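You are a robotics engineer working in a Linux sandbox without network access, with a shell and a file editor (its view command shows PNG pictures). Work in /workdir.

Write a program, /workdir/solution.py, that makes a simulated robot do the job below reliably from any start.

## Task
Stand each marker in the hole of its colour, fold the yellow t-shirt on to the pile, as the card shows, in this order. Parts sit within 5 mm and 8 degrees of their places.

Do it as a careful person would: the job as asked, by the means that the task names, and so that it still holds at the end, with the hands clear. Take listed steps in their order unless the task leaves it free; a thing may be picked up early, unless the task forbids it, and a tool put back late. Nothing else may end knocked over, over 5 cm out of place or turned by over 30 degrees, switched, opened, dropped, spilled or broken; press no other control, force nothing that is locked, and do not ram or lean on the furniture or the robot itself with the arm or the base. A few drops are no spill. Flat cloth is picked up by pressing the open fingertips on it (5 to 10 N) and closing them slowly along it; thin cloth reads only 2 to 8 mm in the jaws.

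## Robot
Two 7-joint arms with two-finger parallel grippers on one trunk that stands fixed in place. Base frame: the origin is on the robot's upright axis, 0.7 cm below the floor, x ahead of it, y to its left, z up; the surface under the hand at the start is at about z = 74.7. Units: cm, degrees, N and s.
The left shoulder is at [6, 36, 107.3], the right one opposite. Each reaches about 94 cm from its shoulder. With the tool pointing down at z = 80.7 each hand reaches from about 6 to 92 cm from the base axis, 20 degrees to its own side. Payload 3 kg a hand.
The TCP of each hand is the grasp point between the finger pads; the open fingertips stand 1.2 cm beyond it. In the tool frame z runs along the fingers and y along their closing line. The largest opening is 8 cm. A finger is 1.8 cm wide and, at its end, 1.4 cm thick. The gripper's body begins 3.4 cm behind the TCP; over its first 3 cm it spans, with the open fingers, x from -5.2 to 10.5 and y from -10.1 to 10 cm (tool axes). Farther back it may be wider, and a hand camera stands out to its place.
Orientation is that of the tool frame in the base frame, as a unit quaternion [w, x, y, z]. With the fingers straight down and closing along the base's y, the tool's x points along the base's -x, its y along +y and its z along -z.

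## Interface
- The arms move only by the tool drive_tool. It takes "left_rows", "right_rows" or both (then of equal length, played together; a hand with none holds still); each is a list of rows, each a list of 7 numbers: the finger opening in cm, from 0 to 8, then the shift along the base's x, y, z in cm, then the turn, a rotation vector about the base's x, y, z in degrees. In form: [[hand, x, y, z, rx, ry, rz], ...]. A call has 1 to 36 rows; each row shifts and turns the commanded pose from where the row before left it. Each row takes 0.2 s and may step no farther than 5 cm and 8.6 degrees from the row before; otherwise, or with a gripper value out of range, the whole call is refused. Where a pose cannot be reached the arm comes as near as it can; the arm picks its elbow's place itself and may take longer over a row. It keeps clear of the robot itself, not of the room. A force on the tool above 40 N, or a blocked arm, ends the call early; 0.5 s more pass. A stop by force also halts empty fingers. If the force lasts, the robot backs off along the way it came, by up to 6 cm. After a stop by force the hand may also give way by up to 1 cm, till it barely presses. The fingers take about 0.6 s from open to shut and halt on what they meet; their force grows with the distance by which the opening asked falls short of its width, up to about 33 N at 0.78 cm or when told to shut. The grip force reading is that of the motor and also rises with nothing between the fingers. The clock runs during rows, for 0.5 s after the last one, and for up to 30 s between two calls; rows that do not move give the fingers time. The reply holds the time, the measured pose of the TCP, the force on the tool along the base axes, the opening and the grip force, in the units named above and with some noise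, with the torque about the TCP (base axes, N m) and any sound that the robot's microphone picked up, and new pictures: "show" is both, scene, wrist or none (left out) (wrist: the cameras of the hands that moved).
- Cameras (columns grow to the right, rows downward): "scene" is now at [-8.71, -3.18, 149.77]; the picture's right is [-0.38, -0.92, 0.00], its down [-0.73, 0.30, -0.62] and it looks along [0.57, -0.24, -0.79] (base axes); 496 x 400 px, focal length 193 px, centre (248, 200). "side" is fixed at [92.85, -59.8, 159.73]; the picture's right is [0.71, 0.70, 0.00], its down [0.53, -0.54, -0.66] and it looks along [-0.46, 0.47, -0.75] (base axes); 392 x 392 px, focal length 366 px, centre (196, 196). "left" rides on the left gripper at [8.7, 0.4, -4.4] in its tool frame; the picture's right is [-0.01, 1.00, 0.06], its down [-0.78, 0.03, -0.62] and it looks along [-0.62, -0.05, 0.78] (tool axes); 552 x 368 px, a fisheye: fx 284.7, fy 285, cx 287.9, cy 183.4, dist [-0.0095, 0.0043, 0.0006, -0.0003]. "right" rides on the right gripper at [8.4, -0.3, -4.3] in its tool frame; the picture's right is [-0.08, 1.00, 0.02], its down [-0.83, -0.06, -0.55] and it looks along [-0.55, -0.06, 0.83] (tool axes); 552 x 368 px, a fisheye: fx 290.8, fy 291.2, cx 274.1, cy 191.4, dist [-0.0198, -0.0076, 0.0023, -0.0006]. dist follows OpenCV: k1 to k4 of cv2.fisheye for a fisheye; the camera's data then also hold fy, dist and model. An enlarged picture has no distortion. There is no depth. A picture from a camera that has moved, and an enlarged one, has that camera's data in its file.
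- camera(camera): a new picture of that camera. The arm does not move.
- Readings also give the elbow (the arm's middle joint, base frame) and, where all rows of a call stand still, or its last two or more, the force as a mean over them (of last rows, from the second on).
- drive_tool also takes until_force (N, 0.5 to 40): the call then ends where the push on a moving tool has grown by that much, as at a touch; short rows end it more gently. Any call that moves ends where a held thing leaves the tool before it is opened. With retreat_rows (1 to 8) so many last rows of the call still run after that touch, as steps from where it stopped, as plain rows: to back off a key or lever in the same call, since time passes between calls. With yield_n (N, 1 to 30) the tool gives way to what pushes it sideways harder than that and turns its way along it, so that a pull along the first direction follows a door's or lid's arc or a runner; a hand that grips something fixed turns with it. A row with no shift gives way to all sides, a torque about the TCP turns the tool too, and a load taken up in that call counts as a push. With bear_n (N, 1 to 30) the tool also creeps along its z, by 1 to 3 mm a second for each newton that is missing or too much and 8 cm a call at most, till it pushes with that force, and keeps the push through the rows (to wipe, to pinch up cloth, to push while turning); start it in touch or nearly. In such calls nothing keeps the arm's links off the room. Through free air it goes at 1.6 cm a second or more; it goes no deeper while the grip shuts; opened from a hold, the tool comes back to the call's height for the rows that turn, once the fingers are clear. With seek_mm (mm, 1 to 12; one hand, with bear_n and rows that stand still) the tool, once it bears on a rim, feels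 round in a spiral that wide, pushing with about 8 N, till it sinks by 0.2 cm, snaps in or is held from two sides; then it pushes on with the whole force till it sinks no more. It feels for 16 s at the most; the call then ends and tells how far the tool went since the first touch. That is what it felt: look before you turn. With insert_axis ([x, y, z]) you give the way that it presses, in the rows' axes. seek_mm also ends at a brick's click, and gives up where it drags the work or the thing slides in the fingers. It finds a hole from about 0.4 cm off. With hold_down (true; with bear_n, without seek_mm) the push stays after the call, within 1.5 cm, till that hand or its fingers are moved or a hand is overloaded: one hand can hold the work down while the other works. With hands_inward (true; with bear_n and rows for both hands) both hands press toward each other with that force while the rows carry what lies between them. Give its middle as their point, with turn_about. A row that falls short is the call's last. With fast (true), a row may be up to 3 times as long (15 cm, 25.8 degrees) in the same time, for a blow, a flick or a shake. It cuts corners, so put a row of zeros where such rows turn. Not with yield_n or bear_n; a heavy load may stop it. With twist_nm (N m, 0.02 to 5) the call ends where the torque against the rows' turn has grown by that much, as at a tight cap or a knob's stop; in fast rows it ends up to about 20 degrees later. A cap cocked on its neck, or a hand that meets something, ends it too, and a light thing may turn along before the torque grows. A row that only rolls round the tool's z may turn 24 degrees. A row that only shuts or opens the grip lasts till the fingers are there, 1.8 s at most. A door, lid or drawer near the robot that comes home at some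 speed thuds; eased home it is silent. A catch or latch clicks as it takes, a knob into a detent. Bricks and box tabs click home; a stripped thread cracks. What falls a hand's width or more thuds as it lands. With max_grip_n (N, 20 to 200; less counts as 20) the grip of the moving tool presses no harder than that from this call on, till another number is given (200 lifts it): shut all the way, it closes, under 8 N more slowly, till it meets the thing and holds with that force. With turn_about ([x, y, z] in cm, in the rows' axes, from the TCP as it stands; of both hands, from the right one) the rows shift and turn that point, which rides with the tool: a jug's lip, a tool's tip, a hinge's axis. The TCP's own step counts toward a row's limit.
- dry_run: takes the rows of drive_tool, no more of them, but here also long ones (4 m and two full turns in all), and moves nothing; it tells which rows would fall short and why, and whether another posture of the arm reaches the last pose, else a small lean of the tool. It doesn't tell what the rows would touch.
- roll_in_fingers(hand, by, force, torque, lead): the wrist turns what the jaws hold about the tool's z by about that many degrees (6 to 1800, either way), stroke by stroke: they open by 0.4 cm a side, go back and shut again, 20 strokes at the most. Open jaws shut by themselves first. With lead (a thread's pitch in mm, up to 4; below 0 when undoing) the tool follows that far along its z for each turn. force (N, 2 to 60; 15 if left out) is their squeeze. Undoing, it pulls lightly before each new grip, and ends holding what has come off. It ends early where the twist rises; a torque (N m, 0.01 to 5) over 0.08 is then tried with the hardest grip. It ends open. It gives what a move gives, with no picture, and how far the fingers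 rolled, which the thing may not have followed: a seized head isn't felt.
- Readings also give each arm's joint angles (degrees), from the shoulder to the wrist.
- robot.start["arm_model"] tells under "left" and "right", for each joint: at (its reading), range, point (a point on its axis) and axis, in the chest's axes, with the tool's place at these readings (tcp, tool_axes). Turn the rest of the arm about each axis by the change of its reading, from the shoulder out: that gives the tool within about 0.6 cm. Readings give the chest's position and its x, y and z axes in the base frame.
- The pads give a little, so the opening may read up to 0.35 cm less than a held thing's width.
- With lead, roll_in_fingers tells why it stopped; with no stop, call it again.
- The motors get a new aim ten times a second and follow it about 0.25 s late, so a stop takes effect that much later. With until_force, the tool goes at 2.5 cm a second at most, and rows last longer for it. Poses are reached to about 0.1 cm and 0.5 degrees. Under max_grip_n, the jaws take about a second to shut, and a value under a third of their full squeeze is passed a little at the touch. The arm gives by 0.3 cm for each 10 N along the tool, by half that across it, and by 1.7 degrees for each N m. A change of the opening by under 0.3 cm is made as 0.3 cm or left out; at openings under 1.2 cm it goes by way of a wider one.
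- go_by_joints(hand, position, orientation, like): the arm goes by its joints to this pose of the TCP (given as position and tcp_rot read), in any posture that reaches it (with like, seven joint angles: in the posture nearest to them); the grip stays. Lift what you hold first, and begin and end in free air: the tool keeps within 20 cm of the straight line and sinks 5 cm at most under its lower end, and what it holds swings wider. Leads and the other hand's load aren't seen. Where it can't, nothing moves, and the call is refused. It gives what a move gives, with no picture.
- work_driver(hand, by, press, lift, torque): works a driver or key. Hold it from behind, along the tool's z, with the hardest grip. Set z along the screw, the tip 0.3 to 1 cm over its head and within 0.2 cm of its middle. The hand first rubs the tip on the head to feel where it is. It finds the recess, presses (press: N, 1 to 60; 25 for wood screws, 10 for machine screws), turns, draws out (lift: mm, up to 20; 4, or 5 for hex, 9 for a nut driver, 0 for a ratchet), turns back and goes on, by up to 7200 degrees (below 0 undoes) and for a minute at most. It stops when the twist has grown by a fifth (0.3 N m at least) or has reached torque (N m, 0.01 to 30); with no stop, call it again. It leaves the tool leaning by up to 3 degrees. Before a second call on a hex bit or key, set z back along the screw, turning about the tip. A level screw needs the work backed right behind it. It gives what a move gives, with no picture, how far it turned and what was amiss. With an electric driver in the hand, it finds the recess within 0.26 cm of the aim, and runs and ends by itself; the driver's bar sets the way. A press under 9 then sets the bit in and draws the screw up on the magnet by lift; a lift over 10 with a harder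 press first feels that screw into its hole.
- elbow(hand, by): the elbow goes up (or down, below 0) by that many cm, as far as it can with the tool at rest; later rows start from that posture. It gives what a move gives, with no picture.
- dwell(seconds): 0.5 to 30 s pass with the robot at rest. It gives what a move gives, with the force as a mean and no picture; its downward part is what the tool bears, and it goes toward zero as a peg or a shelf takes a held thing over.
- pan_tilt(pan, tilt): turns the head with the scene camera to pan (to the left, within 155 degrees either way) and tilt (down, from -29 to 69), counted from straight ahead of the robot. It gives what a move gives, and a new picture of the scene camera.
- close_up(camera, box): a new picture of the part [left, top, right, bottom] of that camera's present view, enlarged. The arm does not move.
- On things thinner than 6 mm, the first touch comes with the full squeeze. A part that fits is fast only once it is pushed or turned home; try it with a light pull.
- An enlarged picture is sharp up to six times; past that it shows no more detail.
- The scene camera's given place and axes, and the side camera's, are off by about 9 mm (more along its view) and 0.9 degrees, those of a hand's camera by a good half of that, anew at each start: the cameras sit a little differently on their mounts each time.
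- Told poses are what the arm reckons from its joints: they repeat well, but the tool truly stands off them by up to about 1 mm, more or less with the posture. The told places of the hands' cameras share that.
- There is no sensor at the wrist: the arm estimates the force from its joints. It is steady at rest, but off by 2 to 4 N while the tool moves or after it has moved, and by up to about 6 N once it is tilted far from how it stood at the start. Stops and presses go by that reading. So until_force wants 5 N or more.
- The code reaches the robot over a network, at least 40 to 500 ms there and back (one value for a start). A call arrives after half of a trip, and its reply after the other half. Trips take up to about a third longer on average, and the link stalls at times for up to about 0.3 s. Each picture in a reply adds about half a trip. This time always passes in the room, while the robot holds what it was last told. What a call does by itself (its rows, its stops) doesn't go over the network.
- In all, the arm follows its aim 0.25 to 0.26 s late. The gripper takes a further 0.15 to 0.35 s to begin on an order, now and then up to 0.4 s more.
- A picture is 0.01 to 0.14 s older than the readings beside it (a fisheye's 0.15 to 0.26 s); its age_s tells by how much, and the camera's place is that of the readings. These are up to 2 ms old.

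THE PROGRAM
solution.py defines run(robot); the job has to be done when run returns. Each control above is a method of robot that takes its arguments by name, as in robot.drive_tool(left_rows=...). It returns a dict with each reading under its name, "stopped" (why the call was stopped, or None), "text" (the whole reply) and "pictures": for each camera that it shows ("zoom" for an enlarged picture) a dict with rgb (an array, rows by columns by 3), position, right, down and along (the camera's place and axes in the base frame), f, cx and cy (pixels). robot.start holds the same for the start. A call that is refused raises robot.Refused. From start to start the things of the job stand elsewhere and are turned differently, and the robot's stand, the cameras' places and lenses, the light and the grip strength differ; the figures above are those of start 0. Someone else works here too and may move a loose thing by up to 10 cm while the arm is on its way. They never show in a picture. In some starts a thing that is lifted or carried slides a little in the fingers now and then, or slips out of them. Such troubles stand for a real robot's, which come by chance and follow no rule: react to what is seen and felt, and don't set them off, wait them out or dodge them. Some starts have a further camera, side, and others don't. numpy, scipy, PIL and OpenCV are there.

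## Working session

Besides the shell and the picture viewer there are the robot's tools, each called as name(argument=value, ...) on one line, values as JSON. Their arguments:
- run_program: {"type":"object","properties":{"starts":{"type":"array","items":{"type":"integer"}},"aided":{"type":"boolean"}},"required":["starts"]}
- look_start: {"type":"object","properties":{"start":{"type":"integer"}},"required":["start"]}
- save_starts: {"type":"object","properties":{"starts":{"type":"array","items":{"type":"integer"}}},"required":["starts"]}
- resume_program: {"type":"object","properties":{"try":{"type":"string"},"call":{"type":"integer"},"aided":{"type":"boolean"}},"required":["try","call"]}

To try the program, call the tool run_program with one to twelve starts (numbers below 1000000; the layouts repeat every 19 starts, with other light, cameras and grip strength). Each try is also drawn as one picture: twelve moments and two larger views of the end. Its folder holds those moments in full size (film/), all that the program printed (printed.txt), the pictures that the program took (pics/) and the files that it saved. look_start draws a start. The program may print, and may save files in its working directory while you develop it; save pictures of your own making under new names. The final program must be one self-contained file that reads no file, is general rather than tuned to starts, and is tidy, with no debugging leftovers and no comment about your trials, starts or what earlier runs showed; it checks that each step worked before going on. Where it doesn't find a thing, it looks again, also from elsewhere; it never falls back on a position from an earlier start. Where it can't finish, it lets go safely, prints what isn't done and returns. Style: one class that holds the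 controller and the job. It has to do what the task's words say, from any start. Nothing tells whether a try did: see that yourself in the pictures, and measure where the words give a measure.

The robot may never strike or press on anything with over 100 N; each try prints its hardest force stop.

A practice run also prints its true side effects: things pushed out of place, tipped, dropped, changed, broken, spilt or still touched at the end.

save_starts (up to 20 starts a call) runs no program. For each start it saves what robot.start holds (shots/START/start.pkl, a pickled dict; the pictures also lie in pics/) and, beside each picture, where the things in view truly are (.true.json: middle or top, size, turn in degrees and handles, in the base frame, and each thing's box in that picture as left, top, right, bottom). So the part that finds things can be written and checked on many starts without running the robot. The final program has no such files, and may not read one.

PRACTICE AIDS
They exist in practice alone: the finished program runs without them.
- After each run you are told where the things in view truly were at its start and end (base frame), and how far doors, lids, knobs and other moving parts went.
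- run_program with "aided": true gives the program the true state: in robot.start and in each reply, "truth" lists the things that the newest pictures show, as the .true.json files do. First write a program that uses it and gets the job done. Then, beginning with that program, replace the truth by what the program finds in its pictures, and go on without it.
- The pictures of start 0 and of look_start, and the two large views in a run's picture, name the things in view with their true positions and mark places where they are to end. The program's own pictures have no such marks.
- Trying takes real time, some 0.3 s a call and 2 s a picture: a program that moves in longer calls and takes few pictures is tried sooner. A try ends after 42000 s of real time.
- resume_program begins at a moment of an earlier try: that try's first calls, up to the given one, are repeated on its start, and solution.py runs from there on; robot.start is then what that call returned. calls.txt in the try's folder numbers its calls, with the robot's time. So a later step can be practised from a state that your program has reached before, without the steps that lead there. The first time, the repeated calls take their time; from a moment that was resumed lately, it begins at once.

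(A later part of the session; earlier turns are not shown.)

```bash
cd /workdir; cat src/p4.py
```

```text
    # ------------------------------------------- seeing the pile and the room

    def from_above(self, centre):
        """A picture that the left hand takes straight down on a spot."""
        self.travel({"left": reaching("left", self.viewpoint(at(centre, self.table + 4), 36, 0, 27))}, rest=3)
        return self.hand_picture("left")

    def pile_in(self, cam, centre):
        """The pile's middle, the way its collar points and its size, or None."""
        grid = level_plane(centre, self.table + PILE_HEIGHT - 1, (26, 26), 0.12)
        r, g, b = log_colours(sample(cam, grid))
        parts = blobs(morph(pile_mask(r, g, b, 97), cv2.MORPH_OPEN, 3), 10000)
        if not parts:
            return None
        top = hull_of(parts[0])
        middle, size, angle = cv2.minAreaRect(outline_of(grid, top).astype(np.float32))
        face = hull_of(blobs(top & (r > np.median(r[top]) + 0.4))[0])
        eyes = morph(face, cv2.MORPH_ERODE, 5) & (r < np.median(r[face]) - 0.7)
        if not eyes.any() or not 15 < min(size) < max(size) < 27:
            return None
        collar = bearing(grid[eyes].mean(0) - grid[face].mean(0))
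        angle = near(near(angle + 90 * (size[1] > size[0]), collar, 180), 0)
        rims = {}
        for end in (-1, 1):
            strip = level_plane(middle + 14 * end * heading(angle), self.table + 0.6, (3.2, 6), 0.1, angle + 90 - 90 * end)
            yellow = np.median(yellowness(sample(cam, strip))[0], axis=1)
            rims[end] = np.clip(17.2 - 0.1 * (yellow < np.median(yellow[:12]) - 0.17).argmax(), 12.2, 15)
        return SimpleNamespace(middle=np.array(middle), angle=angle, length=max(size), width=min(size), rims=rims)

    def look_at_pile(self):
        for _ in range(3):
            self.pile = self.pile_in(self.from_above(self.pile_spot), self.pile_spot)
            if self.pile is None:
                self.park()
                self.pile_spot = self.find_boards()[0]
                continue
            centred = norm(self.pile.middle - self.pile_spot) < 5
            self.pile_spot = self.pile.middle
            if centred:
                return self.map_room()
        raise RuntimeError("the pile is not to be seen")

    def map_room(self):
        """Maps how high things stand on the table, and the room between them."""
        grid = self.map_grid[..., :2]
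        along, across = np.moveaxis(np.abs((grid - self.pile.middle) @ axes(self.pile.angle).T), -1, 0)
        pile = (along < self.pile.length / 2) & (across < self.pile.width / 2)
        under_pile = (along < self.pile.length / 2 + 4.5) & (across < self.pile.width / 2 + 1.5)
        row = np.min([norm(grid - point[:2]) for point in np.linspace(*self.row(), 9)], 0)
        card = np.clip(3 * (signed_distance(self.tall, 0.4) + 1), 0, 27)
        self.heights = np.max([0.6 * (self.board | under_pile), (PILE_HEIGHT - 0.3) * pile,
                               5.2 * (row < 4.2), 14.5 * (row < 2.4), card], 0)
        self.room = signed_distance(self.on_top & (self.heights < 1), 0.4)
        self.flat = signed_distance(self.on_top & (self.heights == 0), 0.4)
        between = (grid[..., 1] < self.pile_spot[1]) & (grid[..., 1] > self.board_spot[1])
        self.middle = grid.reshape(-1, 2)[np.where(between, self.flat - 0.6 * np.abs(grid[..., 0] - 52), 0).argmax()]

    def best_place(self, cloth, pairs, ways):
        """The origin and the way of the frame in which a piece of cloth lies best.

        The points of the cloth have to lie clear of everything, and the pairs of
        points (left, right) have to be easy to pinch for the two hands.
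        """
        best = (np.inf, None, None)
        for way in ways:
            origins = level_plane(self.middle - cloth.mean(0) @ axes(way), 0, (15, 15), 1.0)[..., :2]
            points = origins[..., None, :] + cloth @ axes(way)
            cost = (excess(1.5, grid_values(self.map_grid, self.room, points)) ** 2).sum(-1) / 3
            cost += excess(1, grid_values(self.map_grid, self.flat, points)).sum(-1) / 4
            cost += abs(way - np.mean(ways)) / 12 + norm(points.mean(-2) - self.middle) / 10
            for pair in np.array(pairs) @ axes(way):
                facing, lean = bearing(pair[0] - pair[1]) - 90, lean_apart(norm(pair[0] - pair[1]))
                leeway = [(0, lean)] if lean else [(turn, tilt) for turn in (0, -30, 30) for tilt in (0, -15, 20)]
                for hand, own, other in zip(HANDS, pair, pair[::-1]):
                    cost += np.min([self.pinch_cost(hand, origins + own, facing - 90 * SIDE[hand] + turn, tilt)
                                    + abs(turn) / 30 for turn, tilt in leeway], 0).clip(0, 16)
                    cost += crowding(hand, origins + own, origins + other) ** 2 / 4
            cost = ndimage.gaussian_filter(cost, 1.8)
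            if cost.min() < best[0]:
                best = (cost.min(), origins.reshape(-1, 2)[cost.argmin()], way)
        return best[1:]

    # ---------------------------------------------------- seeing the shirt

    def shirt_in(self, cam, grid, tones):
        """What a picture shows of the shirt on a grid, given how yellow table and cloth are."""
        res = norm(grid[0, 1] - grid[0, 0])
        yellow, red = yellowness(sample(cam, grid))
        stand = np.min([norm(to_height(cam, grid, h[2] - 2) - h + 2 * UP) for h in self.holes.values()], 0)
        mask = (yellow > np.mean(tones)) & (red < 0.6 * yellow) & (stand > 5)
        parts = blobs(morph(morph(mask, cv2.MORPH_OPEN, 2), cv2.MORPH_CLOSE, 2), 60 / res ** 2)
        if not parts:
            return None
        white = morph(yellow < min(tones[0] - 0.08, 0.45 * tones[1]), cv2.MORPH_OPEN, 1)
        mask = ndimage.binary_fill_holes(parts[0])
        for patch in blobs(white & ~mask, 4 / res ** 2):
            if (patch & hull_of(mask)).sum() > 0.8 * patch.sum():
                mask = ndimage.binary_fill_holes(mask | morph(patch, cv2.MORPH_DILATE, 2))
        picture = morph(mask & (yellow < 0.5 * tones[1]), cv2.MORPH_OPEN, 2)
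        return SimpleNamespace(grid=grid, mask=mask, outline=outline_of(grid, mask), middle=grid[mask].mean(0)[:2],
                               area=mask.sum() * res ** 2, yellow=parts[0], picture=picture, face_up=picture.sum() * res ** 2 > 15)

    def tones_in(self, cam, grid):
        """How yellow the table and the shirt look in a picture."""
        image = sample(cam, grid)
        yellow, shown = yellowness(image)[0], morph(image.max(-1) > 25, cv2.MORPH_ERODE, 3)
        wood = np.percentile(yellow[shown & (grid_values(self.map_grid, self.flat, grid) > 2)
                                    & (grid_values(self.map_grid, self.bare, grid) > 0.5)], 35)
        cloth = np.sort(yellow[shown])[-int(80 / norm(grid[0, 1] - grid[0, 0]) ** 2)]
        return wood, max(np.median(yellow[shown & (yellow >= (wood + cloth) / 2)]), wood + 0.2)

    def look_at_shirt(self, height=0.5):
        """The shirt on the table, with its edges taken to lie at that height."""
        for half in (34, 60):
            grid = level_plane(self.middle, self.table + height, (38, half + 4), 0.2)
            frame = self.middle + np.array([[-32, 0], [-20, half], [-20, -half], [30, half], [30, -half]])
            cam = self.head_picture(at(frame, self.table))
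            self.tones = self.tones or self.tones_in(cam, grid)
            seen = self.shirt_in(cam, grid, self.tones)
            if seen and (half == 60 or np.abs(seen.outline - self.middle)[:, 1].max() < half):
                return seen
        raise RuntimeError("the yellow t-shirt is not to be seen")

    def look_at_hanging(self, hands):
        """The cloth that hangs from the hands, seen in the upright plane through them."""
        top = np.mean([self.aim[h][:3] for h in hands], 0)
        grid = plane(top - (28 + TIP) * UP, UP, (0, 1, 0), (28, 20), 0.2)
        seen = self.shirt_in(self.head_picture(grid[::18, ::18]), grid, self.tones)
        if seen is None or not self.holds(hands):
            raise RuntimeError("the t-shirt slipped out of the fingers")
        seen.length = top[2] - grid[seen.mask][:, 2].min() - 3
        seen.by_hem = seen.yellow[20:35, 60:140].mean() > 0.9 and seen.mask[40:170, 40:160].mean() > 0.96
        seen.face_up = seen.picture[110:210, 60:140].sum() * 0.2 ** 2 > 15
        return seen

    # --------------------------------------------------- handling the cloth

    def cleared(self, goal):
        """The goal, raised till the hand touches nothing."""
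        points = goal[:3] + HAND_SHAPE @ tool_axes(goal[3:6]).T
        sunk = self.table + 0.3 + grid_values(self.map_grid, self.heights, points) - points[:, 2]
        return goal + pose(max(sunk.max(), 0) * UP)

    def pinch_cost(self, hand, points, yaw, tilt):
        """How hard it is for a hand to pinch at these points of the table."""
        points, tool = at(points, self.table + TIP), tool_axes([yaw, tilt, 0])
        shape = points[..., None, :] + HAND_SHAPE @ tool.T
        sunk = (self.table + grid_values(self.map_grid, self.heights, shape) - shape[..., 2]).max(-1)
        stretch, twist = stretch_of(hand, points, tool[:, 2]), np.abs(near(yaw - easy_yaw(hand, points), 0))
        return (abs(tilt) / 8 + excess(twist, 100) / 15 + excess(30, stretch)
                + 2 * excess(stretch, 69) + 20 * excess(sunk, 1.0))

    def grasp_pose(self, hand, points, yaws, opening, tilts=(0, -10, 12, -20, 24), costs=0.0):
        """The easiest pinch at one of the points, and its cost; the first yaws are preferred."""
        points = np.atleast_2d(points)
        cost = np.array([[self.pinch_cost(hand, points, yaw, tilt) + costs + rank for tilt in tilts]
                         for rank, yaw in enumerate(yaws)])
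        i, k, n = np.unravel_index(cost.argmin(), cost.shape)
        yaw = near(yaws[i], easy_yaw(hand, points[n]))
        return cost.min(), self.cleared(pose(at(points[n], self.table + TIP), yaw, tilts[k], 0, opening))

    def both_hands(self, points, facing, height, lead=0.0, grip=0.0):
        """Poses of both hands side by side, cameras outward, leaning apart if they are close.

        The fingers close along the facing direction and point that way by lead.
        """
        tilt = lean_apart(norm(points["left"] - points["right"]))
        return {h: self.cleared(reaching(h, pose(at(points[h], self.table + height), facing - 90 * SIDE[h],
                                                 tilt, lead * SIDE[h], grip))) for h in HANDS}

    def holds(self, hands):
        return all(0.08 < self.gap(h) < 2.5 for h in hands)

    def pinch(self, grasps, press=7):
        """Presses the open fingers on the cloth and shuts them; lets go unless all hold."""
        there = self.travel(grasps) or all(norm((g - self.aim[h])[:2]) < 1 and self.aim[h][2] - g[2] < 2.5
                                           for h, g in grasps.items())
        if there:
            ways = {h: [self.aim[h]] * 4 + [self.changed(h, grip=grip) for grip in (*np.linspace(g[6], 1.3, 5)[1:], 0)]
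                    for h, g in grasps.items()}
            if not self.move(ways, bear_n=press) or max(self.gap(h) for h in grasps) > 1.2:
                self.move({h: self.changed(h, grip=0) for h in grasps})
            if self.holds(grasps):
                return True
        self.let_go(grasps)
        return False

    def carry(self, way, step=3.5):
        """Takes the cloth through a list of poses of one hand or both."""
        arrived = self.move({h: [goals[h] for goals in way] for h in way[0]}, step=step)
        if not self.holds(way[0]):
            raise RuntimeError("the t-shirt slipped out of the fingers")
        if not arrived and max(norm((g - self.aim[h])[:3]) for h, g in way[-1].items()) > 3:
            raise RuntimeError("the hands could not carry the t-shirt all the way")

    def let_go(self, hands, sweep=(0, 0)):
        """Opens the fingers, strokes the pinched cloth flat by a sweep and leaves."""
        self.move({h: [self.changed(h, grip=3.5), self.cleared(reaching(h, self.changed(h, at(sweep, 0.1), grip=3.5))),
                       reaching(h, self.changed(h, at(sweep, 9), grip=3.5)),
                       reaching(h, self.changed(h, at(sweep, 0), z=max(self.aim[h][2] + 9, self.table + 20), grip=3.5))]
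                   for h in hands}, step=(4, 1.5, 3, 4.8))
        self.park(*hands)

    def on_line(self, hand, along, height):
        """A pose over the line across the free table that leads to that hand's side."""
        point = self.middle - [3, 0] + along * heading(105 * SIDE[hand])
        return {hand: self.cleared(reaching(hand, pose(at(point, self.table + height), -90 * SIDE[hand])))}

    def hang_from(self, hand, over):
        """Lifts the cloth over a spot till it hangs freely from one hand; returns its length."""
        height = max(self.table + 25, self.aim[hand][2])
        self.carry([{hand: reaching(hand, pose(at(over, height), self.aim[hand][3]))},
                    self.on_line(hand, -6, 55), self.on_line(hand, -10, 55), self.on_line(hand, -11, 55)], step=4.5)
        return float(np.clip(self.look_at_hanging([hand]).length, 22, 48))

    def trail_down(self, hand, length):
        """Lays the hanging cloth out in a line and lets go."""
        end = min(length / 2 + 3, 20)
        self.carry([self.on_line(hand, end - back, height) for back, height in (
            (length + 9, length + 5), (0.45 * length + 6, 0.8 * length), (4, 0.4 * length), (0, 4))], step=4.5)
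        self.dropped_at = self.aim[hand][:2].copy()
        self.let_go([hand])

    def put_down(self):
        """Sets down whatever the hands still hold, on the free part of the table."""
        hands = [h for h in HANDS if self.aim[h][6] == 0 and self.holds([h])]
        if len(hands) == 1:
            self.park(HANDS[hands[0] == "left"])
        if hands and max(self.aim[h][2] for h in hands) > self.table + 15:
            shift = at(self.middle - np.mean([self.aim[h][:2] for h in hands], 0), 0)
            self.move({h: [reaching(h, self.changed(h, part * shift, z=self.table + height))
                           for part, height in ((0, 52), (1, 52), (1, 10))] for h in hands})
        if hands:
            self.let_go(hands)
        self.park()

    # ------------------------------------------------------------ spreading

    def tip_grasp(self, hand, seen, tip, opening):
        """A pinch across an end of the cloth that sticks out."""
        cloth = seen.grid[seen.mask][:, :2]
        outward = bearing(tip - cloth[norm(cloth - tip) < 9].mean(0))
        point = seated(seen.grid, seen.mask, tip - 1.5 * heading(outward), outward + 90, opening)
        return self.grasp_pose(hand, point, (outward + 180, outward), opening)

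    def hang_up(self, height):
        """Lifts what both hands hold and turns it across the robot's view."""
        left, right = (self.aim[h][:2] for h in HANDS)
        middle, width, facing = (left + right) / 2, norm(left - right), near(bearing(left - right) - 90, 0)
        start = self.both_hands(abreast(middle, facing, width), facing, 2)
        way = []
        for part in np.linspace(0.1, 1, 10):
            risen, turned = min(1.0, 1.5 * part), excess(part, 0.2) / 0.8
            turn = facing * (1 - turned)
            goals = self.both_hands(abreast(middle + turned * (self.middle - middle), turn, width), turn, height * risen)
            way.append({h: g + (1 - risen) * (self.aim[h] - start[h]) for h, g in goals.items()})
        self.carry(way, step=4.8)

    def span(self):
        return norm(self.aim["left"][:2] - self.aim["right"][:2])

    def draw_apart(self, width):
        """Widens the hands to that span, or till the cloth is taut."""
        height = self.aim["left"][2] - self.table
        if self.span() < width:
            self.move(self.both_hands(abreast(self.middle, 0, width), 0, height), step=0.35, until_force=5)
            if self.now["stopped"]:
                self.move(self.both_hands(abreast(self.middle, 0, self.span() - 1.2), 0, height))

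    def lay_out(self, end, trail, length, facing):
        """Lowers the hanging cloth so that this length of it trails from the hands in the direction trail."""
        left, right = (self.aim[h][:3] for h in HANDS)
        middle, width, high = (left + right)[:2] / 2, norm(left - right) - 0.6, left[2] - self.table
        first = end + (length + 3) * heading(trail)
        way = [self.both_hands(abreast(middle + part * (first - middle), part * facing, width), part * facing, high)
               for part in np.linspace(0.2, 1, 5)]
        for along, height in ((length + 2, length + 2.5), *np.linspace((length - 5, length - 3), (4, 7), 7), (0, 3)):
            way.append(self.both_hands(abreast(end + along * heading(trail), facing, width), facing, height))
        self.carry(way, step=3.7)
        self.let_go(HANDS)

    def spread_ends(self):
        """Draws the two held ends apart and lays the cloth between them on the table."""
        cloth = np.vstack([np.linspace((along, -half), (along, half), 6) for along, half in ((0, 25), (15, 21), (30, 16))])
        end, trail = self.best_place(cloth, [[(0, 21), (0, -21)], [(28, 15), (28, -15)]], range(-25, 26, 5))
        self.draw_apart(45)
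        self.lay_out(end, trail, 31, trail)

    def spread_by_far_ends(self, seen):
        """Hangs the shirt from an end; its lowest point is then a sleeve or a corner of the hem."""
        tips = seen.outline[cv2.convexHull(seen.outline.astype(np.float32), returnPoints=False)[:, 0]]
        behind = excess(unit(tips - seen.middle) @ unit(seen.middle - self.head["position"][:2]), 0.2)
        if self.dropped_at is None:
            score = norm(tips - seen.middle) - 12 * behind * (seen.area < 650)
        else:
            score = norm(tips - self.dropped_at)
        score += self.chance.normal(0, 0.3 + self.misses, len(tips))
        options = [(*self.tip_grasp(hand, seen, tips[i], 3.6 + min(self.misses, 3)), score[i], hand)
                   for i in np.argsort(-score)[:8] for hand in HANDS]
        _, grasp, _, hand = min(options, key=lambda option: option[0] - option[2])
        least, self.dropped_at = 39 if self.dropped_at is None else 33, None
        if not self.pinch({hand: grasp}):
            return False
        other, across = HANDS[hand == "left"], heading(105 * SIDE[hand])
        length = self.hang_from(hand, seen.middle)
        if length > least:
            self.carry([self.on_line(hand, along, height)
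                        for along, height in ((-16, length + 4), (5, 0.8 * length), (23, 0.48 * length))], step=4.5)
            for opening in (3.6, 5):
                seen = self.look_at_shirt()
                tip = seen.outline[(seen.outline @ across).argmin()]
                if (self.aim[hand][:2] - tip) @ across < 22:
                    break
                if self.pinch({other: self.tip_grasp(other, seen, tip, opening)[1]}):
                    self.hang_up(40)
                    self.spread_ends()
                    return True
            self.carry([self.on_line(hand, 0, length + 4)], step=4.5)
        self.trail_down(hand, length)
        return True

    def spread_by_sleeves(self, seen, cuffs):
        cuffs = sorted(cuffs, key=lambda cuff: -cuff[1])
        grasps = {h: self.tip_grasp(h, seen, cuff, 3.4 + min(self.misses, 2))[1] for h, cuff in zip(HANDS, cuffs)}
        if not self.pinch(grasps):
            return False
        self.hang_up(40)
        self.spread_ends()
        return True

    def corner_grasps(self, seen, corners, opening, inset, aside):
        """Pinches of both hands that scoop up an edge, inset from it and that far aside of its corners."""
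        facing = near(bearing(corners["left"] - corners["right"]) - 90, 0)
        middle, width = (corners["left"] + corners["right"]) / 2, norm(corners["left"] - corners["right"])
        outward, more = near(facing, bearing(middle - seen.middle), 180), 0.6 * min(self.misses, 3)
        width = max(width - 2 * aside - 2 * more, 12.0)
        points = {h: edge_point(seen.outline, p, outward, inset + more) for h, p in abreast(middle, facing, width).items()}
        if width < 23:
            choices = [{h: [lean_apart(width) + SIDE[h] * sway] for h in HANDS} for sway in (0, 5, -5, 10, -10)]
        else:
            choices = [{h: [-18] if SIDE[h] * facing > 60 else [0, -10, 12, -20, 24] for h in HANDS}]
        yaws = {h: facing - 90 * SIDE[h] for h in HANDS}
        best = min(({h: self.grasp_pose(h, points[h], [yaws[h]], opening + more, tilts[h]) for h in HANDS} for tilts in choices),
                   key=lambda pair: round(pair["left"][0] + pair["right"][0], 3))
        return {h: pose(g[:3], yaws[h], *g[4:]) for h, (_, g) in best.items()}

    def folding_place(self):
        """Where to lay the hem, and which way it points: aslant, so that both hands reach a side or an end."""
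        cloth = np.vstack([SHIRT, (SHIRT + np.roll(SHIRT, 1, 0)) / 2, box_points((-14, 14), (-8, 8), 9)])
        cloth = cloth * [-1, 0.96] - [20, 0]
        ends = [[(along, half), (along, -half)] for along, half in ((0, 6.5), (-20, 8), (-36, 6.8))]
        sides = [[(-1.3, 14.8 * side), (-28, 21.5 * side)] for side in (1, -1)]
        return self.best_place(cloth, ends + sides, range(20, 71, 5))

    def spread_by_hem(self, seen, corners):
        """Lays the shirt face down with its collar toward the robot.

        If it hangs the wrong way round for that, it is laid sideways, so that the hands can change corners.
        Its shoulders touch the table with their back first, so that the sleeves do not curl under.
        """
        for _ in range(2):
            if not self.pinch(self.corner_grasps(seen, corners, 3.0, 1.1, 1.5)):
                return False
            self.hang_up(46)
            self.draw_apart(28.3)
            hanging = self.look_at_hanging(HANDS)
            if not hanging.by_hem:
                self.spread_ends()
                return True
            if not hanging.face_up:
                break
            side = 1 if self.middle[1] > 0 else -1
            hem = np.array([(0, 13.5), (0, -13.5)])
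            end, trail = self.best_place(box_points((-2, 34), (-15, 15), 8), [hem, -hem], side * np.arange(80, 101, 5))
            self.lay_out(end, trail, 24, trail)
            seen = self.look_at_shirt()
            corners = end_corners(seen.outline, trail + 180)
        else:
            return True
        self.carry([self.both_hands(abreast(self.middle + [ahead, 0], 0, self.span()), 0, height)
                    for ahead, height in ((9, 44), (4, 39), (-14, 20), (-14, 20), (4, 39), (4, 46))], step=4)
        end, facing = self.folding_place()
        self.lay_out(end, facing + 180, 40, facing)
        return True

    def spread_shirt(self):
        """Unfolds the shirt step by step till it lies ready for folding; returns it and the box of its body."""
        done = []
        for _ in range(16):
            seen = self.look_at_shirt()
            lay, share = fit_lay(seen.outline, folded=False)
            flat = share > 0.86
            if flat:
                body = box_around(seen.outline, near(lay[2] + 180, 0), (0.52, 0.92))
                smooth = turned_in(seen, body) < 0.1 * len(done)
                if smooth and not seen.face_up and 10 < body.angle < 80 and done[-1:] == ["hem"]:
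                    return seen, body
                hem, cuffs = ([corner_of(seen.outline, lay, c, side) for side in (-1, 1)] for c in (HEM, CUFF_TOP))
                if not smooth and done[-1:] == ["hem"] and not self.misses:
                    hem = None
            else:
                lay, share = fit_lay(seen.outline, folded=True)
                hem, cuffs = (corners_in_sight(seen.outline, lay, corner) for corner in (HEM, CUFF_TOP))
            if hem and share > 0.84 and done[-4:] != ["hem"] * 4:
                step, spread = "hem", partial(self.spread_by_hem, seen, dict(zip(HANDS, sorted(hem, key=lambda c: -c[1]))))
            elif cuffs and share > 0.8 and abs(unit(cuffs[0] - cuffs[1])[1]) > 0.4 and done[-2:] != ["sleeves"] * 2:
                step, spread = "sleeves", partial(self.spread_by_sleeves, seen, cuffs)
            else:
                step, spread = "ends", partial(self.spread_by_far_ends, seen)
            done.append(step)
            try:
                self.misses = 0 if spread() else self.misses + 1
            except RuntimeError:
                self.put_down()
        raise RuntimeError("the t-shirt could not be spread out")
```

```bash
cd /workdir; cat src/p5.py src/dbg.py; cat dev/cloth.py dev/full.py dev/rehearse.py dev/fake.py dev/t6.py mk.sh
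```

```text
    # -------------------------------------------------------------- folding

    def fold_over(self, grasps, outward, travel, rise, low, lean):
        """Lifts a pinched edge high, sets it down farther in, leaning with it, and lets go."""
        def held(inward, heights, lean, tilt=None):
            goals = {}
            for hand, back, height in zip(HANDS, np.broadcast_to(inward, 2), np.broadcast_to(heights, 2)):
                if hand in grasps:
                    grasp = grasps[hand]
                    turn = (Rotation.from_rotvec(lean * at(heading(outward - 90), 0), degrees=True)
                            * Rotation.from_euler("ZYX", [grasp[3], grasp[4] if tilt is None else tilt, 0], degrees=True))
                    angles = turn.as_euler("ZYX", degrees=True)
                    point = at(grasp[:2] - back * heading(outward), self.table + TIP + height)
                    goals[hand] = self.cleared(reaching(hand, pose(point, near(angles[0], grasp[3]), *angles[1:])))
            return goals

        apart = lean_apart(self.span())
        self.carry([held(0.3, 1.5, 0), held(np.minimum(np.subtract(rise, 0.5), travel), rise, 0, apart),
                    held(travel, low, lean, apart)], step=2.8)
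        self.snap()
        self.let_go(grasps, -3 * heading(outward))

    def side_grasps(self, seen, body, side):
        """Pinches that scoop up a side of the shirt: the left hand's by the hem, the right hand's at the sleeve."""
        frame, outward, more = axes(body.angle) * [[1], [side]], body.angle + 90 * side, 0.4 * self.misses
        along, across = ((seen.outline - body.middle) @ frame.T).T
        hem = np.median(along[(along > 10) & (across > 6) & (across < 13)])
        backs = np.array([2.6, 4, 5.5])
        points = [edge_point(seen.outline, body.middle + [hem - back, 15] @ frame, outward, 0.7 + more) for back in backs]
        turns = side * np.array([0, -20, 20, -40, 40, -65, 65, -90, 90])
        grasps = {"left": self.grasp_pose("left", points, body.angle - 180 + turns[:5], 3 + more, costs=backs)[1]}
        options = []
        for inset in (0.9 + more, 2.8, 4.2, 5.6):
            points = np.array([edge_point(seen.outline, body.middle + [a, 18] @ frame, outward, inset) for a in range(-13, -3)])
            along, across = ((points - body.middle) @ frame.T).T
            costs = (0.5 * np.abs(along + 6) - across + inset
                     + 10 * excess(2, grid_values(self.map_grid, self.room, points)))
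            options.append(self.grasp_pose("right", points, body.angle + turns[:4 if inset < 2.5 else 9], 3 + more, costs=costs))
        return dict(grasps, right=min(options, key=lambda option: option[0])[1])

    def fold_side(self, seen, body, side, line):
        """Folds a side over the back, that far from the middle line; the hem end is made a little narrower."""
        for self.misses in range(3):
            grasps = self.side_grasps(seen, body, side)
            if self.pinch(grasps):
                out = np.array([side * (grasps[h][:2] - body.middle) @ heading(body.angle + 90) for h in HANDS])
                flap = out - [self.pile.width / 2 - 1.4, line]
                self.fold_over(grasps, body.angle + 90 * side, 2 * flap - 0.4, flap + [3.5, 1.0], [2.6, 3.3 - 0.3 * side], 30)
                return self.look_at_shirt(0.8)
            seen = self.look_at_shirt()
            body = followed(body, seen.outline, side)
        raise RuntimeError("a side of the t-shirt could not be pinched")

    def fold_sides(self, seen, body):
        """Folds both sides in, evenly about the collar."""
        half, collar = self.pile.width / 2 - 0.3, 0.7 * collar_offset(seen.outline, body)
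        seen = self.fold_side(seen, body, 1, half + collar)
        body = followed(body, seen.outline, -1)
        return self.fold_side(seen, body, -1, half - collar)

    def fold_hem_up(self, seen, facing):
        """Lays the strip's hem on its shoulders with both hands."""
        for self.misses in range(3):
            strip = box_around(seen.outline, facing)
            if strip.width > self.pile.width + 7 or strip.length < 36:
                raise RuntimeError("the sides of the t-shirt are not folded in")
            frame = axes(strip.angle)
            corners = {h: strip.middle + [strip.length / 2, (corner - strip.middle) @ frame[1]] @ frame
                       for h, corner in end_corners(seen.outline, strip.angle).items()}
            grasps = self.corner_grasps(seen, corners, 3.8, 1.2, 1.5)
            if self.pinch(grasps):
                flap = np.array([(grasps[h][:2] - strip.middle) @ frame[0] for h in HANDS]) + strip.length / 2 - self.pile.length
                self.fold_over(grasps, strip.angle, 2 * flap, flap - 2, 3.2, 15)
                return strip.angle
            seen = self.look_at_shirt(0.8)
        raise RuntimeError("the hem could not be pinched")

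    # ---------------------------------------------------------- on the pile

    def laying(self, middle, width):
        """The hands' way, as (points, height, lead), that turns the hanging packet over on to a pile at middle."""
        end = 3.0 - self.pile.length / 2
        return [(abreast(middle + (end + along) * heading(self.pile.angle), self.pile.angle, width), PILE_HEIGHT + height, lead)
                for along, height, lead in ((21, 26, 10), (21, 22.5, 10), (16.5, 18.5, 12), (5, 8, 18), (0, 3.0, 18))]

    def handy_pile_place(self, packet):
        """The nearest place for the pile at which both hands reach over it."""
        shifts = box_points((-20, 8), (-30, 0), 1.0)
        shifts = np.vstack([[0, 0], shifts[norm(shifts) > 3]])
        cost = 3.0 * (norm(shifts) > 0) + norm(shifts) / 8
        for points, height, _ in self.laying(self.pile.middle, 16):
            point = at(points["right"], self.table + height)
            fingers = at(np.sin(np.radians(36)) * unit((point - shoulder("right"))[:2]), -np.cos(np.radians(36)))
            cost += 2 * excess(stretch_of("right", point + at(shifts, 0), fingers), 69)
        board = self.pile.middle + shifts[:, None] + box_points((-15.5, 13.5), (-11, 11), 4) @ axes(self.pile.angle)
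        along, across = np.moveaxis(np.abs((board - packet.middle) @ axes(packet.angle).T), -1, 0)
        apart = np.maximum(along - packet.length / 2, across - packet.width / 2).min(1)
        free = grid_values(self.map_grid, signed_distance(self.on_top & ~self.tall, 0.4), board).min(1)
        cost += (norm(shifts) > 0) * (3 * excess(3, apart) + 3 * excess(1, free))
        return self.pile.middle + shifts[cost.argmin()]

    def slide_pile(self, middle, angle):
        """Draws the pile along with two fingertips on the rim of its board, at the handier end."""
        options = []
        for end, rim in self.pile.rims.items():
            for turn, tilt in ((0, -18), (0, -30), (180, 34)):
                poses = [pose(at(centre + end * (rim - 0.3) * heading(way), self.table + TIP + 0.7),
                              way + 90 + 90 * end + turn, tilt, grip=8)
                         for centre, way in ((self.pile.middle, self.pile.angle), (middle, angle))]
                cost = abs(tilt) / 10
                for goal in poses:
                    easy, tool = easy_yaw("left", goal), tool_axes(goal[3:6])
                    goal[3] = near(goal[3], easy)
                    stretch = stretch_of("left", goal[:3], tool[:, 2])
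                    cost += (excess(31, stretch) + excess(stretch, 66) + excess(abs(goal[3] - easy), 120) / 4
                             + 20 * grid_values(self.map_grid, self.tall, goal[:3] + HAND_SHAPE @ tool.T).max())
                options.append((cost, poses))
        start, goal = min(options, key=lambda option: option[0])[1]
        if self.travel({"left": start + pose(UP)}):
            self.move({"left": start - pose(0.8 * UP)}, step=0.3, until_force=8)
            self.move({"left": self.aim["left"]}, rest=4, bear_n=12)
            goal[2] = self.aim["left"][2]
            self.move({"left": goal}, step=1.0, rest=1, bear_n=12)
            self.pile_spot = self.pile.middle + (self.aim["left"] - start)[:2]
            away = unit(self.aim["left"][:2] - self.pile_spot)
            self.move({"left": [self.changed("left", 0.8 * UP), self.changed("left", at(2 * away, 7))]}, step=1.5)

    def take_packet(self, facing):
        """Pinches the two corners of the packet's fold and lifts it till it hangs."""
        for misses in range(3):
            seen = self.look_at_shirt(1.5)
            packet = box_around(seen.outline, facing)
            if packet.length > self.pile.length + 7 or packet.width > self.pile.width + 7:
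                raise RuntimeError("the t-shirt is not folded in half")
            frame = axes(packet.angle)
            points = {h: c + [-1.0 - 0.5 * misses, -1.3 * SIDE[h]] @ frame
                      for h, c in end_corners(seen.outline, packet.angle).items()}
            if self.pinch(self.both_hands(points, packet.angle, TIP + 0.6, -10, 4.4)):
                middle, width = (points["left"] + points["right"]) / 2, norm(points["left"] - points["right"])
                self.carry([self.both_hands(abreast(middle - back * frame[0], part * packet.angle, width), part * packet.angle, height, lead)
                            for back, part, height, lead in ((0.5, 1, 4, -10), (6, 1, 16, 0), (7, 0.85, 22, 0), (7, 0.5, 31, 0))], step=3)
                return width + 0.5
        raise RuntimeError("the folded t-shirt could not be pinched")

    def lay_on_pile(self, width):
        self.carry([self.both_hands(points, self.pile.angle, height, lead)
                    for points, height, lead in self.laying(self.pile.middle, width)], step=2.5)
        self.let_go(HANDS, -2.5 * heading(self.pile.angle))

    def fold_shirt(self):
        self.look_at_pile()
        home = self.pile
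        self.park()
        seen, body = self.spread_shirt()
        seen = self.fold_sides(seen, body)
        facing = self.fold_hem_up(seen, body.angle)
        packet = box_around(self.look_at_shirt(1.5).outline, facing)
        self.look_at_pile()
        home, place = self.pile, self.handy_pile_place(packet)
        moved = norm(place - home.middle) > 1
        if moved:
            self.slide_pile(place, home.angle)
            self.look_at_pile()
        self.park()
        self.lay_on_pile(self.take_packet(facing))
        if moved:
            self.slide_pile(home.middle, home.angle)
        self.park()


import time, pickle, json, sys
np.set_printoptions(precision=2, suppress=True, linewidth=200)
import os
START = int(os.getcwd().split("start")[-1]) if "start" in os.getcwd() else 0
V = SimpleNamespace(cap=1e9)
LOG = open("log.txt", "w")
def log(*a):
    print(*a, file=LOG, flush=True)


class Spy:
    def __init__(self, robot):
        self._r = robot; self.start = robot.start; self.Refused = robot.Refused
        self.n = 0; self.t0 = time.time(); self.truth = robot.start.get("truth", []); self.t = 0

    def __getattr__(self, name):
        f = getattr(self._r, name)
        def call(**kw):
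            r = f(**kw); self.n += 1
            if r.get("pictures") and "truth" in r:
                self.truth = r["truth"]
            who = []; fr = sys._getframe(1)
            while fr and len(who) < 3:
                if fr.f_code.co_name not in ("move", "<listcomp>", "<dictcomp>"): who.append(fr.f_code.co_name)
                fr = fr.f_back
            self.t = r.get("t", self.t)
            hs = [h for h in HANDS if h + "_rows" in kw or kw.get("hand") == h]
            log(f"#{self.n} t={self.t} real={time.time()-self.t0:.0f} {name} {'<'.join(who)}",
                *[f"{h[0]}{r[h+'_position']} F{r[h+'_force']} gap{r[h+'_finger_gap']} q{np.round(r[h+'_joint angles']).astype(int).tolist()}" for h in hs],
                ("STOP " + r["stopped"][:150]) if r.get("stopped") else "")
            tx = r.get("text", "")
            if "short" in tx or "near" in tx or "limit" in tx: log("   TEXT", " | ".join(l for l in tx.split("\n") if not l.startswith(("left_", "right_", "chest", "head", "t:")))[:500])
            return r
        return call

    def thing(self, name="yellow t-shirt"):
        return next((t for t in self.truth if t["name"] == name), None)


def save(name, im):
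    cv2.imwrite(name + ".png", im[..., ::-1] if im.ndim == 3 else im.astype(np.uint8) * (255 if im.dtype == bool else 1))


def dump(job, tag=""):
    d = {k: v for k, v in job.__dict__.items() if k not in ("robot", "now", "views", "im", "imgrid", "last") and not callable(v)}
    pickle.dump(d, open(f"state_{job.robot.n}{tag}.pkl", "wb"))


def restore(robot, blob):
    import zlib, base64
    spy = Spy(robot)
    if "left_position" not in spy.start:
        spy.start = {**spy.start, **spy.dwell(seconds=0.5)}
    j = Dbg(spy)
    j.__dict__.update(pickle.loads(zlib.decompress(base64.b85decode(blob))))
    for h in HANDS: j.aim[h] = j.measured(h)
    return j


_fit = fit_lay
def fit_lay(outline, folded):
    r = _fit(outline, folded); log("fit", folded, r[0], round(r[1], 3)); return r


_box = box_around
def box_around(*a):
    r = _box(*a); log("box", r.middle, np.array([r.angle, r.length, r.width])); return r


class Dbg(Job):
    def look_at_shirt(self, height=0.5):
        s = Job.look_at_shirt(self, height); t = self.robot.thing(); tag = sys._getframe(1).f_code.co_name
        if tag == "spread_shirt" and time.time() - self.robot.t0 > V.cap + 500 * (s.area > 1150): raise ValueError("time cap")
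        log("seen", tag, round(s.area), s.face_up, t)
        im = sample(self.last, s.grid)
        for i, c in enumerate(t.get('own_corners', []) + [t['neck']] if t and 'neck' in t else []):
            cv2.circle(im, tuple(grid_pixels(s.grid, np.array(c)).round().astype(int).tolist()), 2, [(255,0,0),(255,0,0),(0,0,255),(0,0,255),(0,255,0)][i], -1)
        for p in grid_pixels(s.grid, s.outline[::5]).round().astype(int): im[p[1], p[0]] = 255
        self.im, self.imgrid, self.imname = im, s.grid, f'v{self.robot.n:03d}_{tag}'
        save(self.imname, im); dump(self)
        return s

    def head_picture(self, points):
        self.last = Job.head_picture(self, points); return self.last

    def look_at_hanging(self, hands):
        r = Job.look_at_hanging(self, hands); t = self.robot.thing(); log("hanging", r.face_up, r.by_hem, round(r.length, 1), round(self.span(), 1), t and np.array([self.aim[hands[0]][2] - c[2] for c in t["own_corners"]]))
        save(f'v{self.robot.n:03d}_hang', sample(self.last, plane(r.grid[140, 100], UP, (0, 1, 0), (28, 28), 0.2))); return r

    def put_down(self):
        log("PUT_DOWN", sys.exc_info()[1]); Job.put_down(self)

    def pinch(self, grasps, **k):
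        r = Job.pinch(self, grasps, **k); log("pinch", r, grasps, [self.gap(h) for h in grasps])
        for g in grasps.values():
            a, b = grid_pixels(self.imgrid, g[:2] + np.outer([-.5, .5], g[6] * heading(g[3] + 90))).round().astype(int).tolist()
            cv2.line(self.im, a, b, (0, 255, 255) if r else (255, 0, 255), 2)
        save(self.imname, self.im)
        return r

    def snap(self, hands=HANDS):
        save(f"s{self.robot.n:03d}", np.vstack([cv2.resize(self.hand_picture(h)["rgb"], (380, 253), interpolation=cv2.INTER_AREA) for h in hands]))

    def hand_picture(self, hand):
        self.last = Job.hand_picture(self, hand); return self.last

    def look_at_pile(self):
        Job.look_at_pile(self); log("pile", self.pile, "middle", self.middle)

    def top(self, tag="top"):
        cam = self.from_above(self.pile_spot); g = level_plane(self.pile_spot, self.table + 6, (19, 19), .1, self.pile.angle)
        im = sample(cam, g); log(tag, self.robot.thing())
        c = self.pile_spot + np.array([[1, 1], [1, -1], [-1, -1], [-1, 1]]) * [self.pile.length / 2, self.pile.width / 2] @ axes(self.pile.angle)
        cv2.polylines(im, [grid_pixels(g, c).round().astype(np.int32)], True, (255, 0, 0), 1)
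        save(f'v{self.robot.n:03d}_{tag}', im); self.park()


def guarded(j, f):
    import traceback
    try: f()
    except Exception as e:
        log(traceback.format_exc()); print("EXC", repr(e))
def run(robot):
    V.__dict__.update(cap=1700)
    j = Dbg(Spy(robot)); j.survey(); j.find_holes()
    guarded(j, j.fold_shirt); j.put_down(); j.top()
def run(robot):
    j=Dbg(Spy(robot)); j.survey()
    guarded(j,lambda:print(j.stand_markers()))
    guarded(j,j.fold_shirt); j.put_down(); j.top()
class Air(Dbg):
    lift = 8
    def seen_of(j,polys):
        g=level_plane(j.middle,j.table,(38,38),.2); m=np.zeros(g.shape[:2],np.uint8)
        for p in polys: cv2.fillPoly(m,[grid_pixels(g,p).round().astype(np.int32)],1)
        m=m>0; j.s=SimpleNamespace(grid=g,mask=m,outline=outline_of(g,m),middle=g[m].mean(0)[:2],area=m.sum()*.04,face_up=False); return j.s
    def look_at_shirt(j,*a): return j.s
    def holds(j,h): return True
    def look_at_hanging(j):
        j.k=getattr(j,'k',0)+1; return SimpleNamespace(face_up=j.k==1,by_hem=j.k<3,sag=9 if j.k<5 else 2)
    def snap(j,*a): pass
    def pinch(j,g):
        j.travel(g); log('pinch',g); j.move({h:j.changed(h,grip=0) for h in g}); return True
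    def lay_out(j,end,trail,length,facing):
        log('lay',end,trail); j.seen_of(flaps(np.array([*(end+19.2*heading(trail)),trail,1,0,99.]))); j.facing=facing
        guarded(j,lambda:Job.lay_out(j,end,trail,length,facing)); j.park()
    def move(j,ways,*a,**k):
        if hasattr(j,'s'):
            ways={h:np.atleast_2d(np.array(w)) for h,w in ways.items()}
            for w in ways.values(): w[:,2]=np.maximum(w[:,2],j.table+9.5)
        return Job.move(j,ways,*a,**k)
def run(robot):
    V.__dict__.update(dip=1,lean=30,inset=.7,cuff=0,comb=3,press=1,scoop=1)
    j=Air(Spy(robot)); j.survey(); j.find_holes(); j.look_at_pile(); j.park()
    R=np.array([[1,1],[1,-1],[-1,-1],[-1,1.]])
    s=j.seen_of([j.middle+R*15]); guarded(j,lambda:j.spread_by_hem(s,end_corners(s.outline,0))); j.park()
    b=box_around(j.s.outline,j.facing,(.52,.92))
    b.collar=0
    for side in (1,-1): guarded(j,lambda:j.fold_side(j.s,b,side)); j.park()
    guarded(j,lambda:j.fold_hem_up(j.seen_of([b.middle+R*[21,8.5]@axes(b.angle)]),b.angle)); j.park()
    s=j.seen_of([b.middle+(R*[11,9]-[12,0])@axes(b.angle)])
    pl=j.handy_pile_place(box_around(s.outline,b.angle)); log('shift',pl-j.pile.middle); j.pile.middle=pl
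    guarded(j,lambda:j.lay_on_pile(j.take_packet(b.angle))); j.park()
    j.pile.rims={-1:13,1:13}; guarded(j,lambda:j.slide_pile(pl-3,j.pile.angle)); guarded(j,lambda:j.spread_by_hem(s,end_corners(s.outline,0)))
# runs the rehearsal in solution.py against a perfect robot
import sys; sys.path.insert(0,'/workdir'); import os; os.chdir('/workdir/tmp')
from util import *
import solution as S, pickle
from solution import *
class R:
    class Refused(Exception): pass
    def __init__(s,n): s.start=pickle.load(open(f'/workdir/shots/{n}/start.pkl','rb')); s.now={k:v for k,v in s.start.items() if k!='pictures'}; s.now['stopped']=None; s.now['text']=''
    def drive_tool(s,**k):
        for h in HANDS:
            rows=k.get(h+'_rows'); assert rows is None or 0<len(rows)<=36
            for r in rows or []:
                assert norm(r[1:4])<=5 and norm(r[4:])<=8.6,r
                s.now[h+'_position']=(np.array(s.now[h+'_position'])+r[1:4]).round(2).tolist(); q=s.now[h+'_tcp_rot']
                q=(Rotation.from_rotvec(r[4:],degrees=True)*Rotation.from_quat(q[1:]+q[:1])).as_quat().tolist(); s.now[h+'_tcp_rot']=q[3:]+q[:3]
        return dict(s.now)
    def go_by_joints(s,hand,position,orientation,like): s.now[hand+'_position']=position; s.now[hand+'_tcp_rot']=orientation; return dict(s.now)
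for n in sys.argv[1:]:
    d=job_of(f'/workdir/runs/021_start{n}').__dict__; d.pop('aim')
    S.Job.survey=lambda j:j.__dict__.update(d); S.Job.find_holes=S.Job.look_at_pile=lambda j:0
    S.run(R(n)); print('ok',n)
from util import *; from lib import *; import lib,re,pickle,time
np.set_printoptions(precision=1,suppress=True,linewidth=200)
ims=[];L=[]
R=np.array([[1,1],[1,-1],[-1,-1],[-1,1.]])
def seen_of(j,polys):
    g=level_plane(j.middle,j.table,(38,38),.2); m=np.zeros(g.shape[:2],np.uint8)
    for p in polys: cv2.fillPoly(m,[grid_pixels(g,p).round().astype(np.int32)],1)
    m=m>0; return SimpleNamespace(grid=g,mask=m,outline=outline_of(g,m),middle=g[m].mean(0)[:2],area=m.sum()*.04,face_up=False)
if not os.path.exists('layouts.pkl'):
    J={}
    for r in sorted(glob.glob('/workdir/runs/02[1-59]_*'))[::-1]:
        s=int(r.split('start')[1])%19; n=0
        if s in J: continue
        try:
            j=offline(r); j.find_holes()
            for l in open(r+'/log.txt'):
                if l[0]=='#': n=int(l.split()[0][1:])
                if l.startswith('pile '): break
            j.table=[float(re.findall(r'r\[[^]]*, ([0-9.]*)\]',k)[0]) for k in open(r+'/log.txt') if 'drive_tool feel_table' in k][-1]-1.2
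            j.pile=j.pile_in(remounted(load(pics(r)[n]),j.mount['left']),j.pile_spot); j.pile_spot=j.pile.middle
            J[s]={k:v for k,v in j.__dict__.items() if k not in('robot','views') and not callable(v)}
        except Exception as e: print(r,repr(e))
    pickle.dump(J,open('layouts.pkl','wb'))
for n,d in sorted(pickle.load(open('layouts.pkl','rb')).items()):
    j=Job.__new__(Job); j.__dict__.update(d); j.map_room(); g=j.map_grid; im=sample(remounted(j.head,j.mount['scene']),g); im[...,0]=np.maximum(im[...,0],np.clip(j.heights*40,0,255)); j.misses=0
    e,f=j.folding_place(); lay=np.array([*(e-20*heading(f)),f+180,1,0,99]); draw_lay(im,g,lay,(0,0,255)); print(n,e,f,end=' ')
    def pinch(gr):
        for h,p in gr.items():
            l=(p[:2]-lay[:2])@axes(f).T
            print(f"{h[0]}({l[1]:.0f})y{near(p[3]-f,0,180):.0f}t{p[4]:.0f}c{j.pinch_cost(h,p[:2],p[3],p[4])-abs(p[4])/8:.0f}",end=' ')
            for q in grid_pixels(g,p[:3]+HAND_SHAPE@tool_axes(p[3:6]).T).round().astype(int): im[q[1]%im.shape[0],q[0]]=(0,255,0) if h=='left' else (0,255,255)
        print('|',end=''); raise StopIteration
    j.pinch=pinch
    def T(f):
        try: f()
        except StopIteration: pass
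    s=seen_of(j,[placed(lay,SHIRT)]); b=box_around(s.outline,f,(.52,.92))
    for side in (1,-1): T(lambda:j.fold_side(s,b,side,9))
    T(lambda:j.fold_hem_up(seen_of(j,[b.middle+R*[21,8.5]@axes(b.angle)]),b.angle))
    s=seen_of(j,[b.middle+(R*[11,9]-[10.5,0])@axes(b.angle)]); j.look_at_shirt=lambda *a:s; T(lambda:j.take_packet(b.angle)); print(j.handy_pile_place(box_around(s.outline,b.angle))-j.pile.middle)
    ims.append(im[:,:270]); L.append(n)
sheet(ims,7,labels=L)
#!/bin/bash
cd /workdir; cat src/p0.py src/p1.py src/p2.py src/p3.py src/p4.py src/p5.py > dev/lib.py; cat dev/lib.py src/dbg.py > solution.py; cat >> solution.py; python3 -m py_compile solution.py
```

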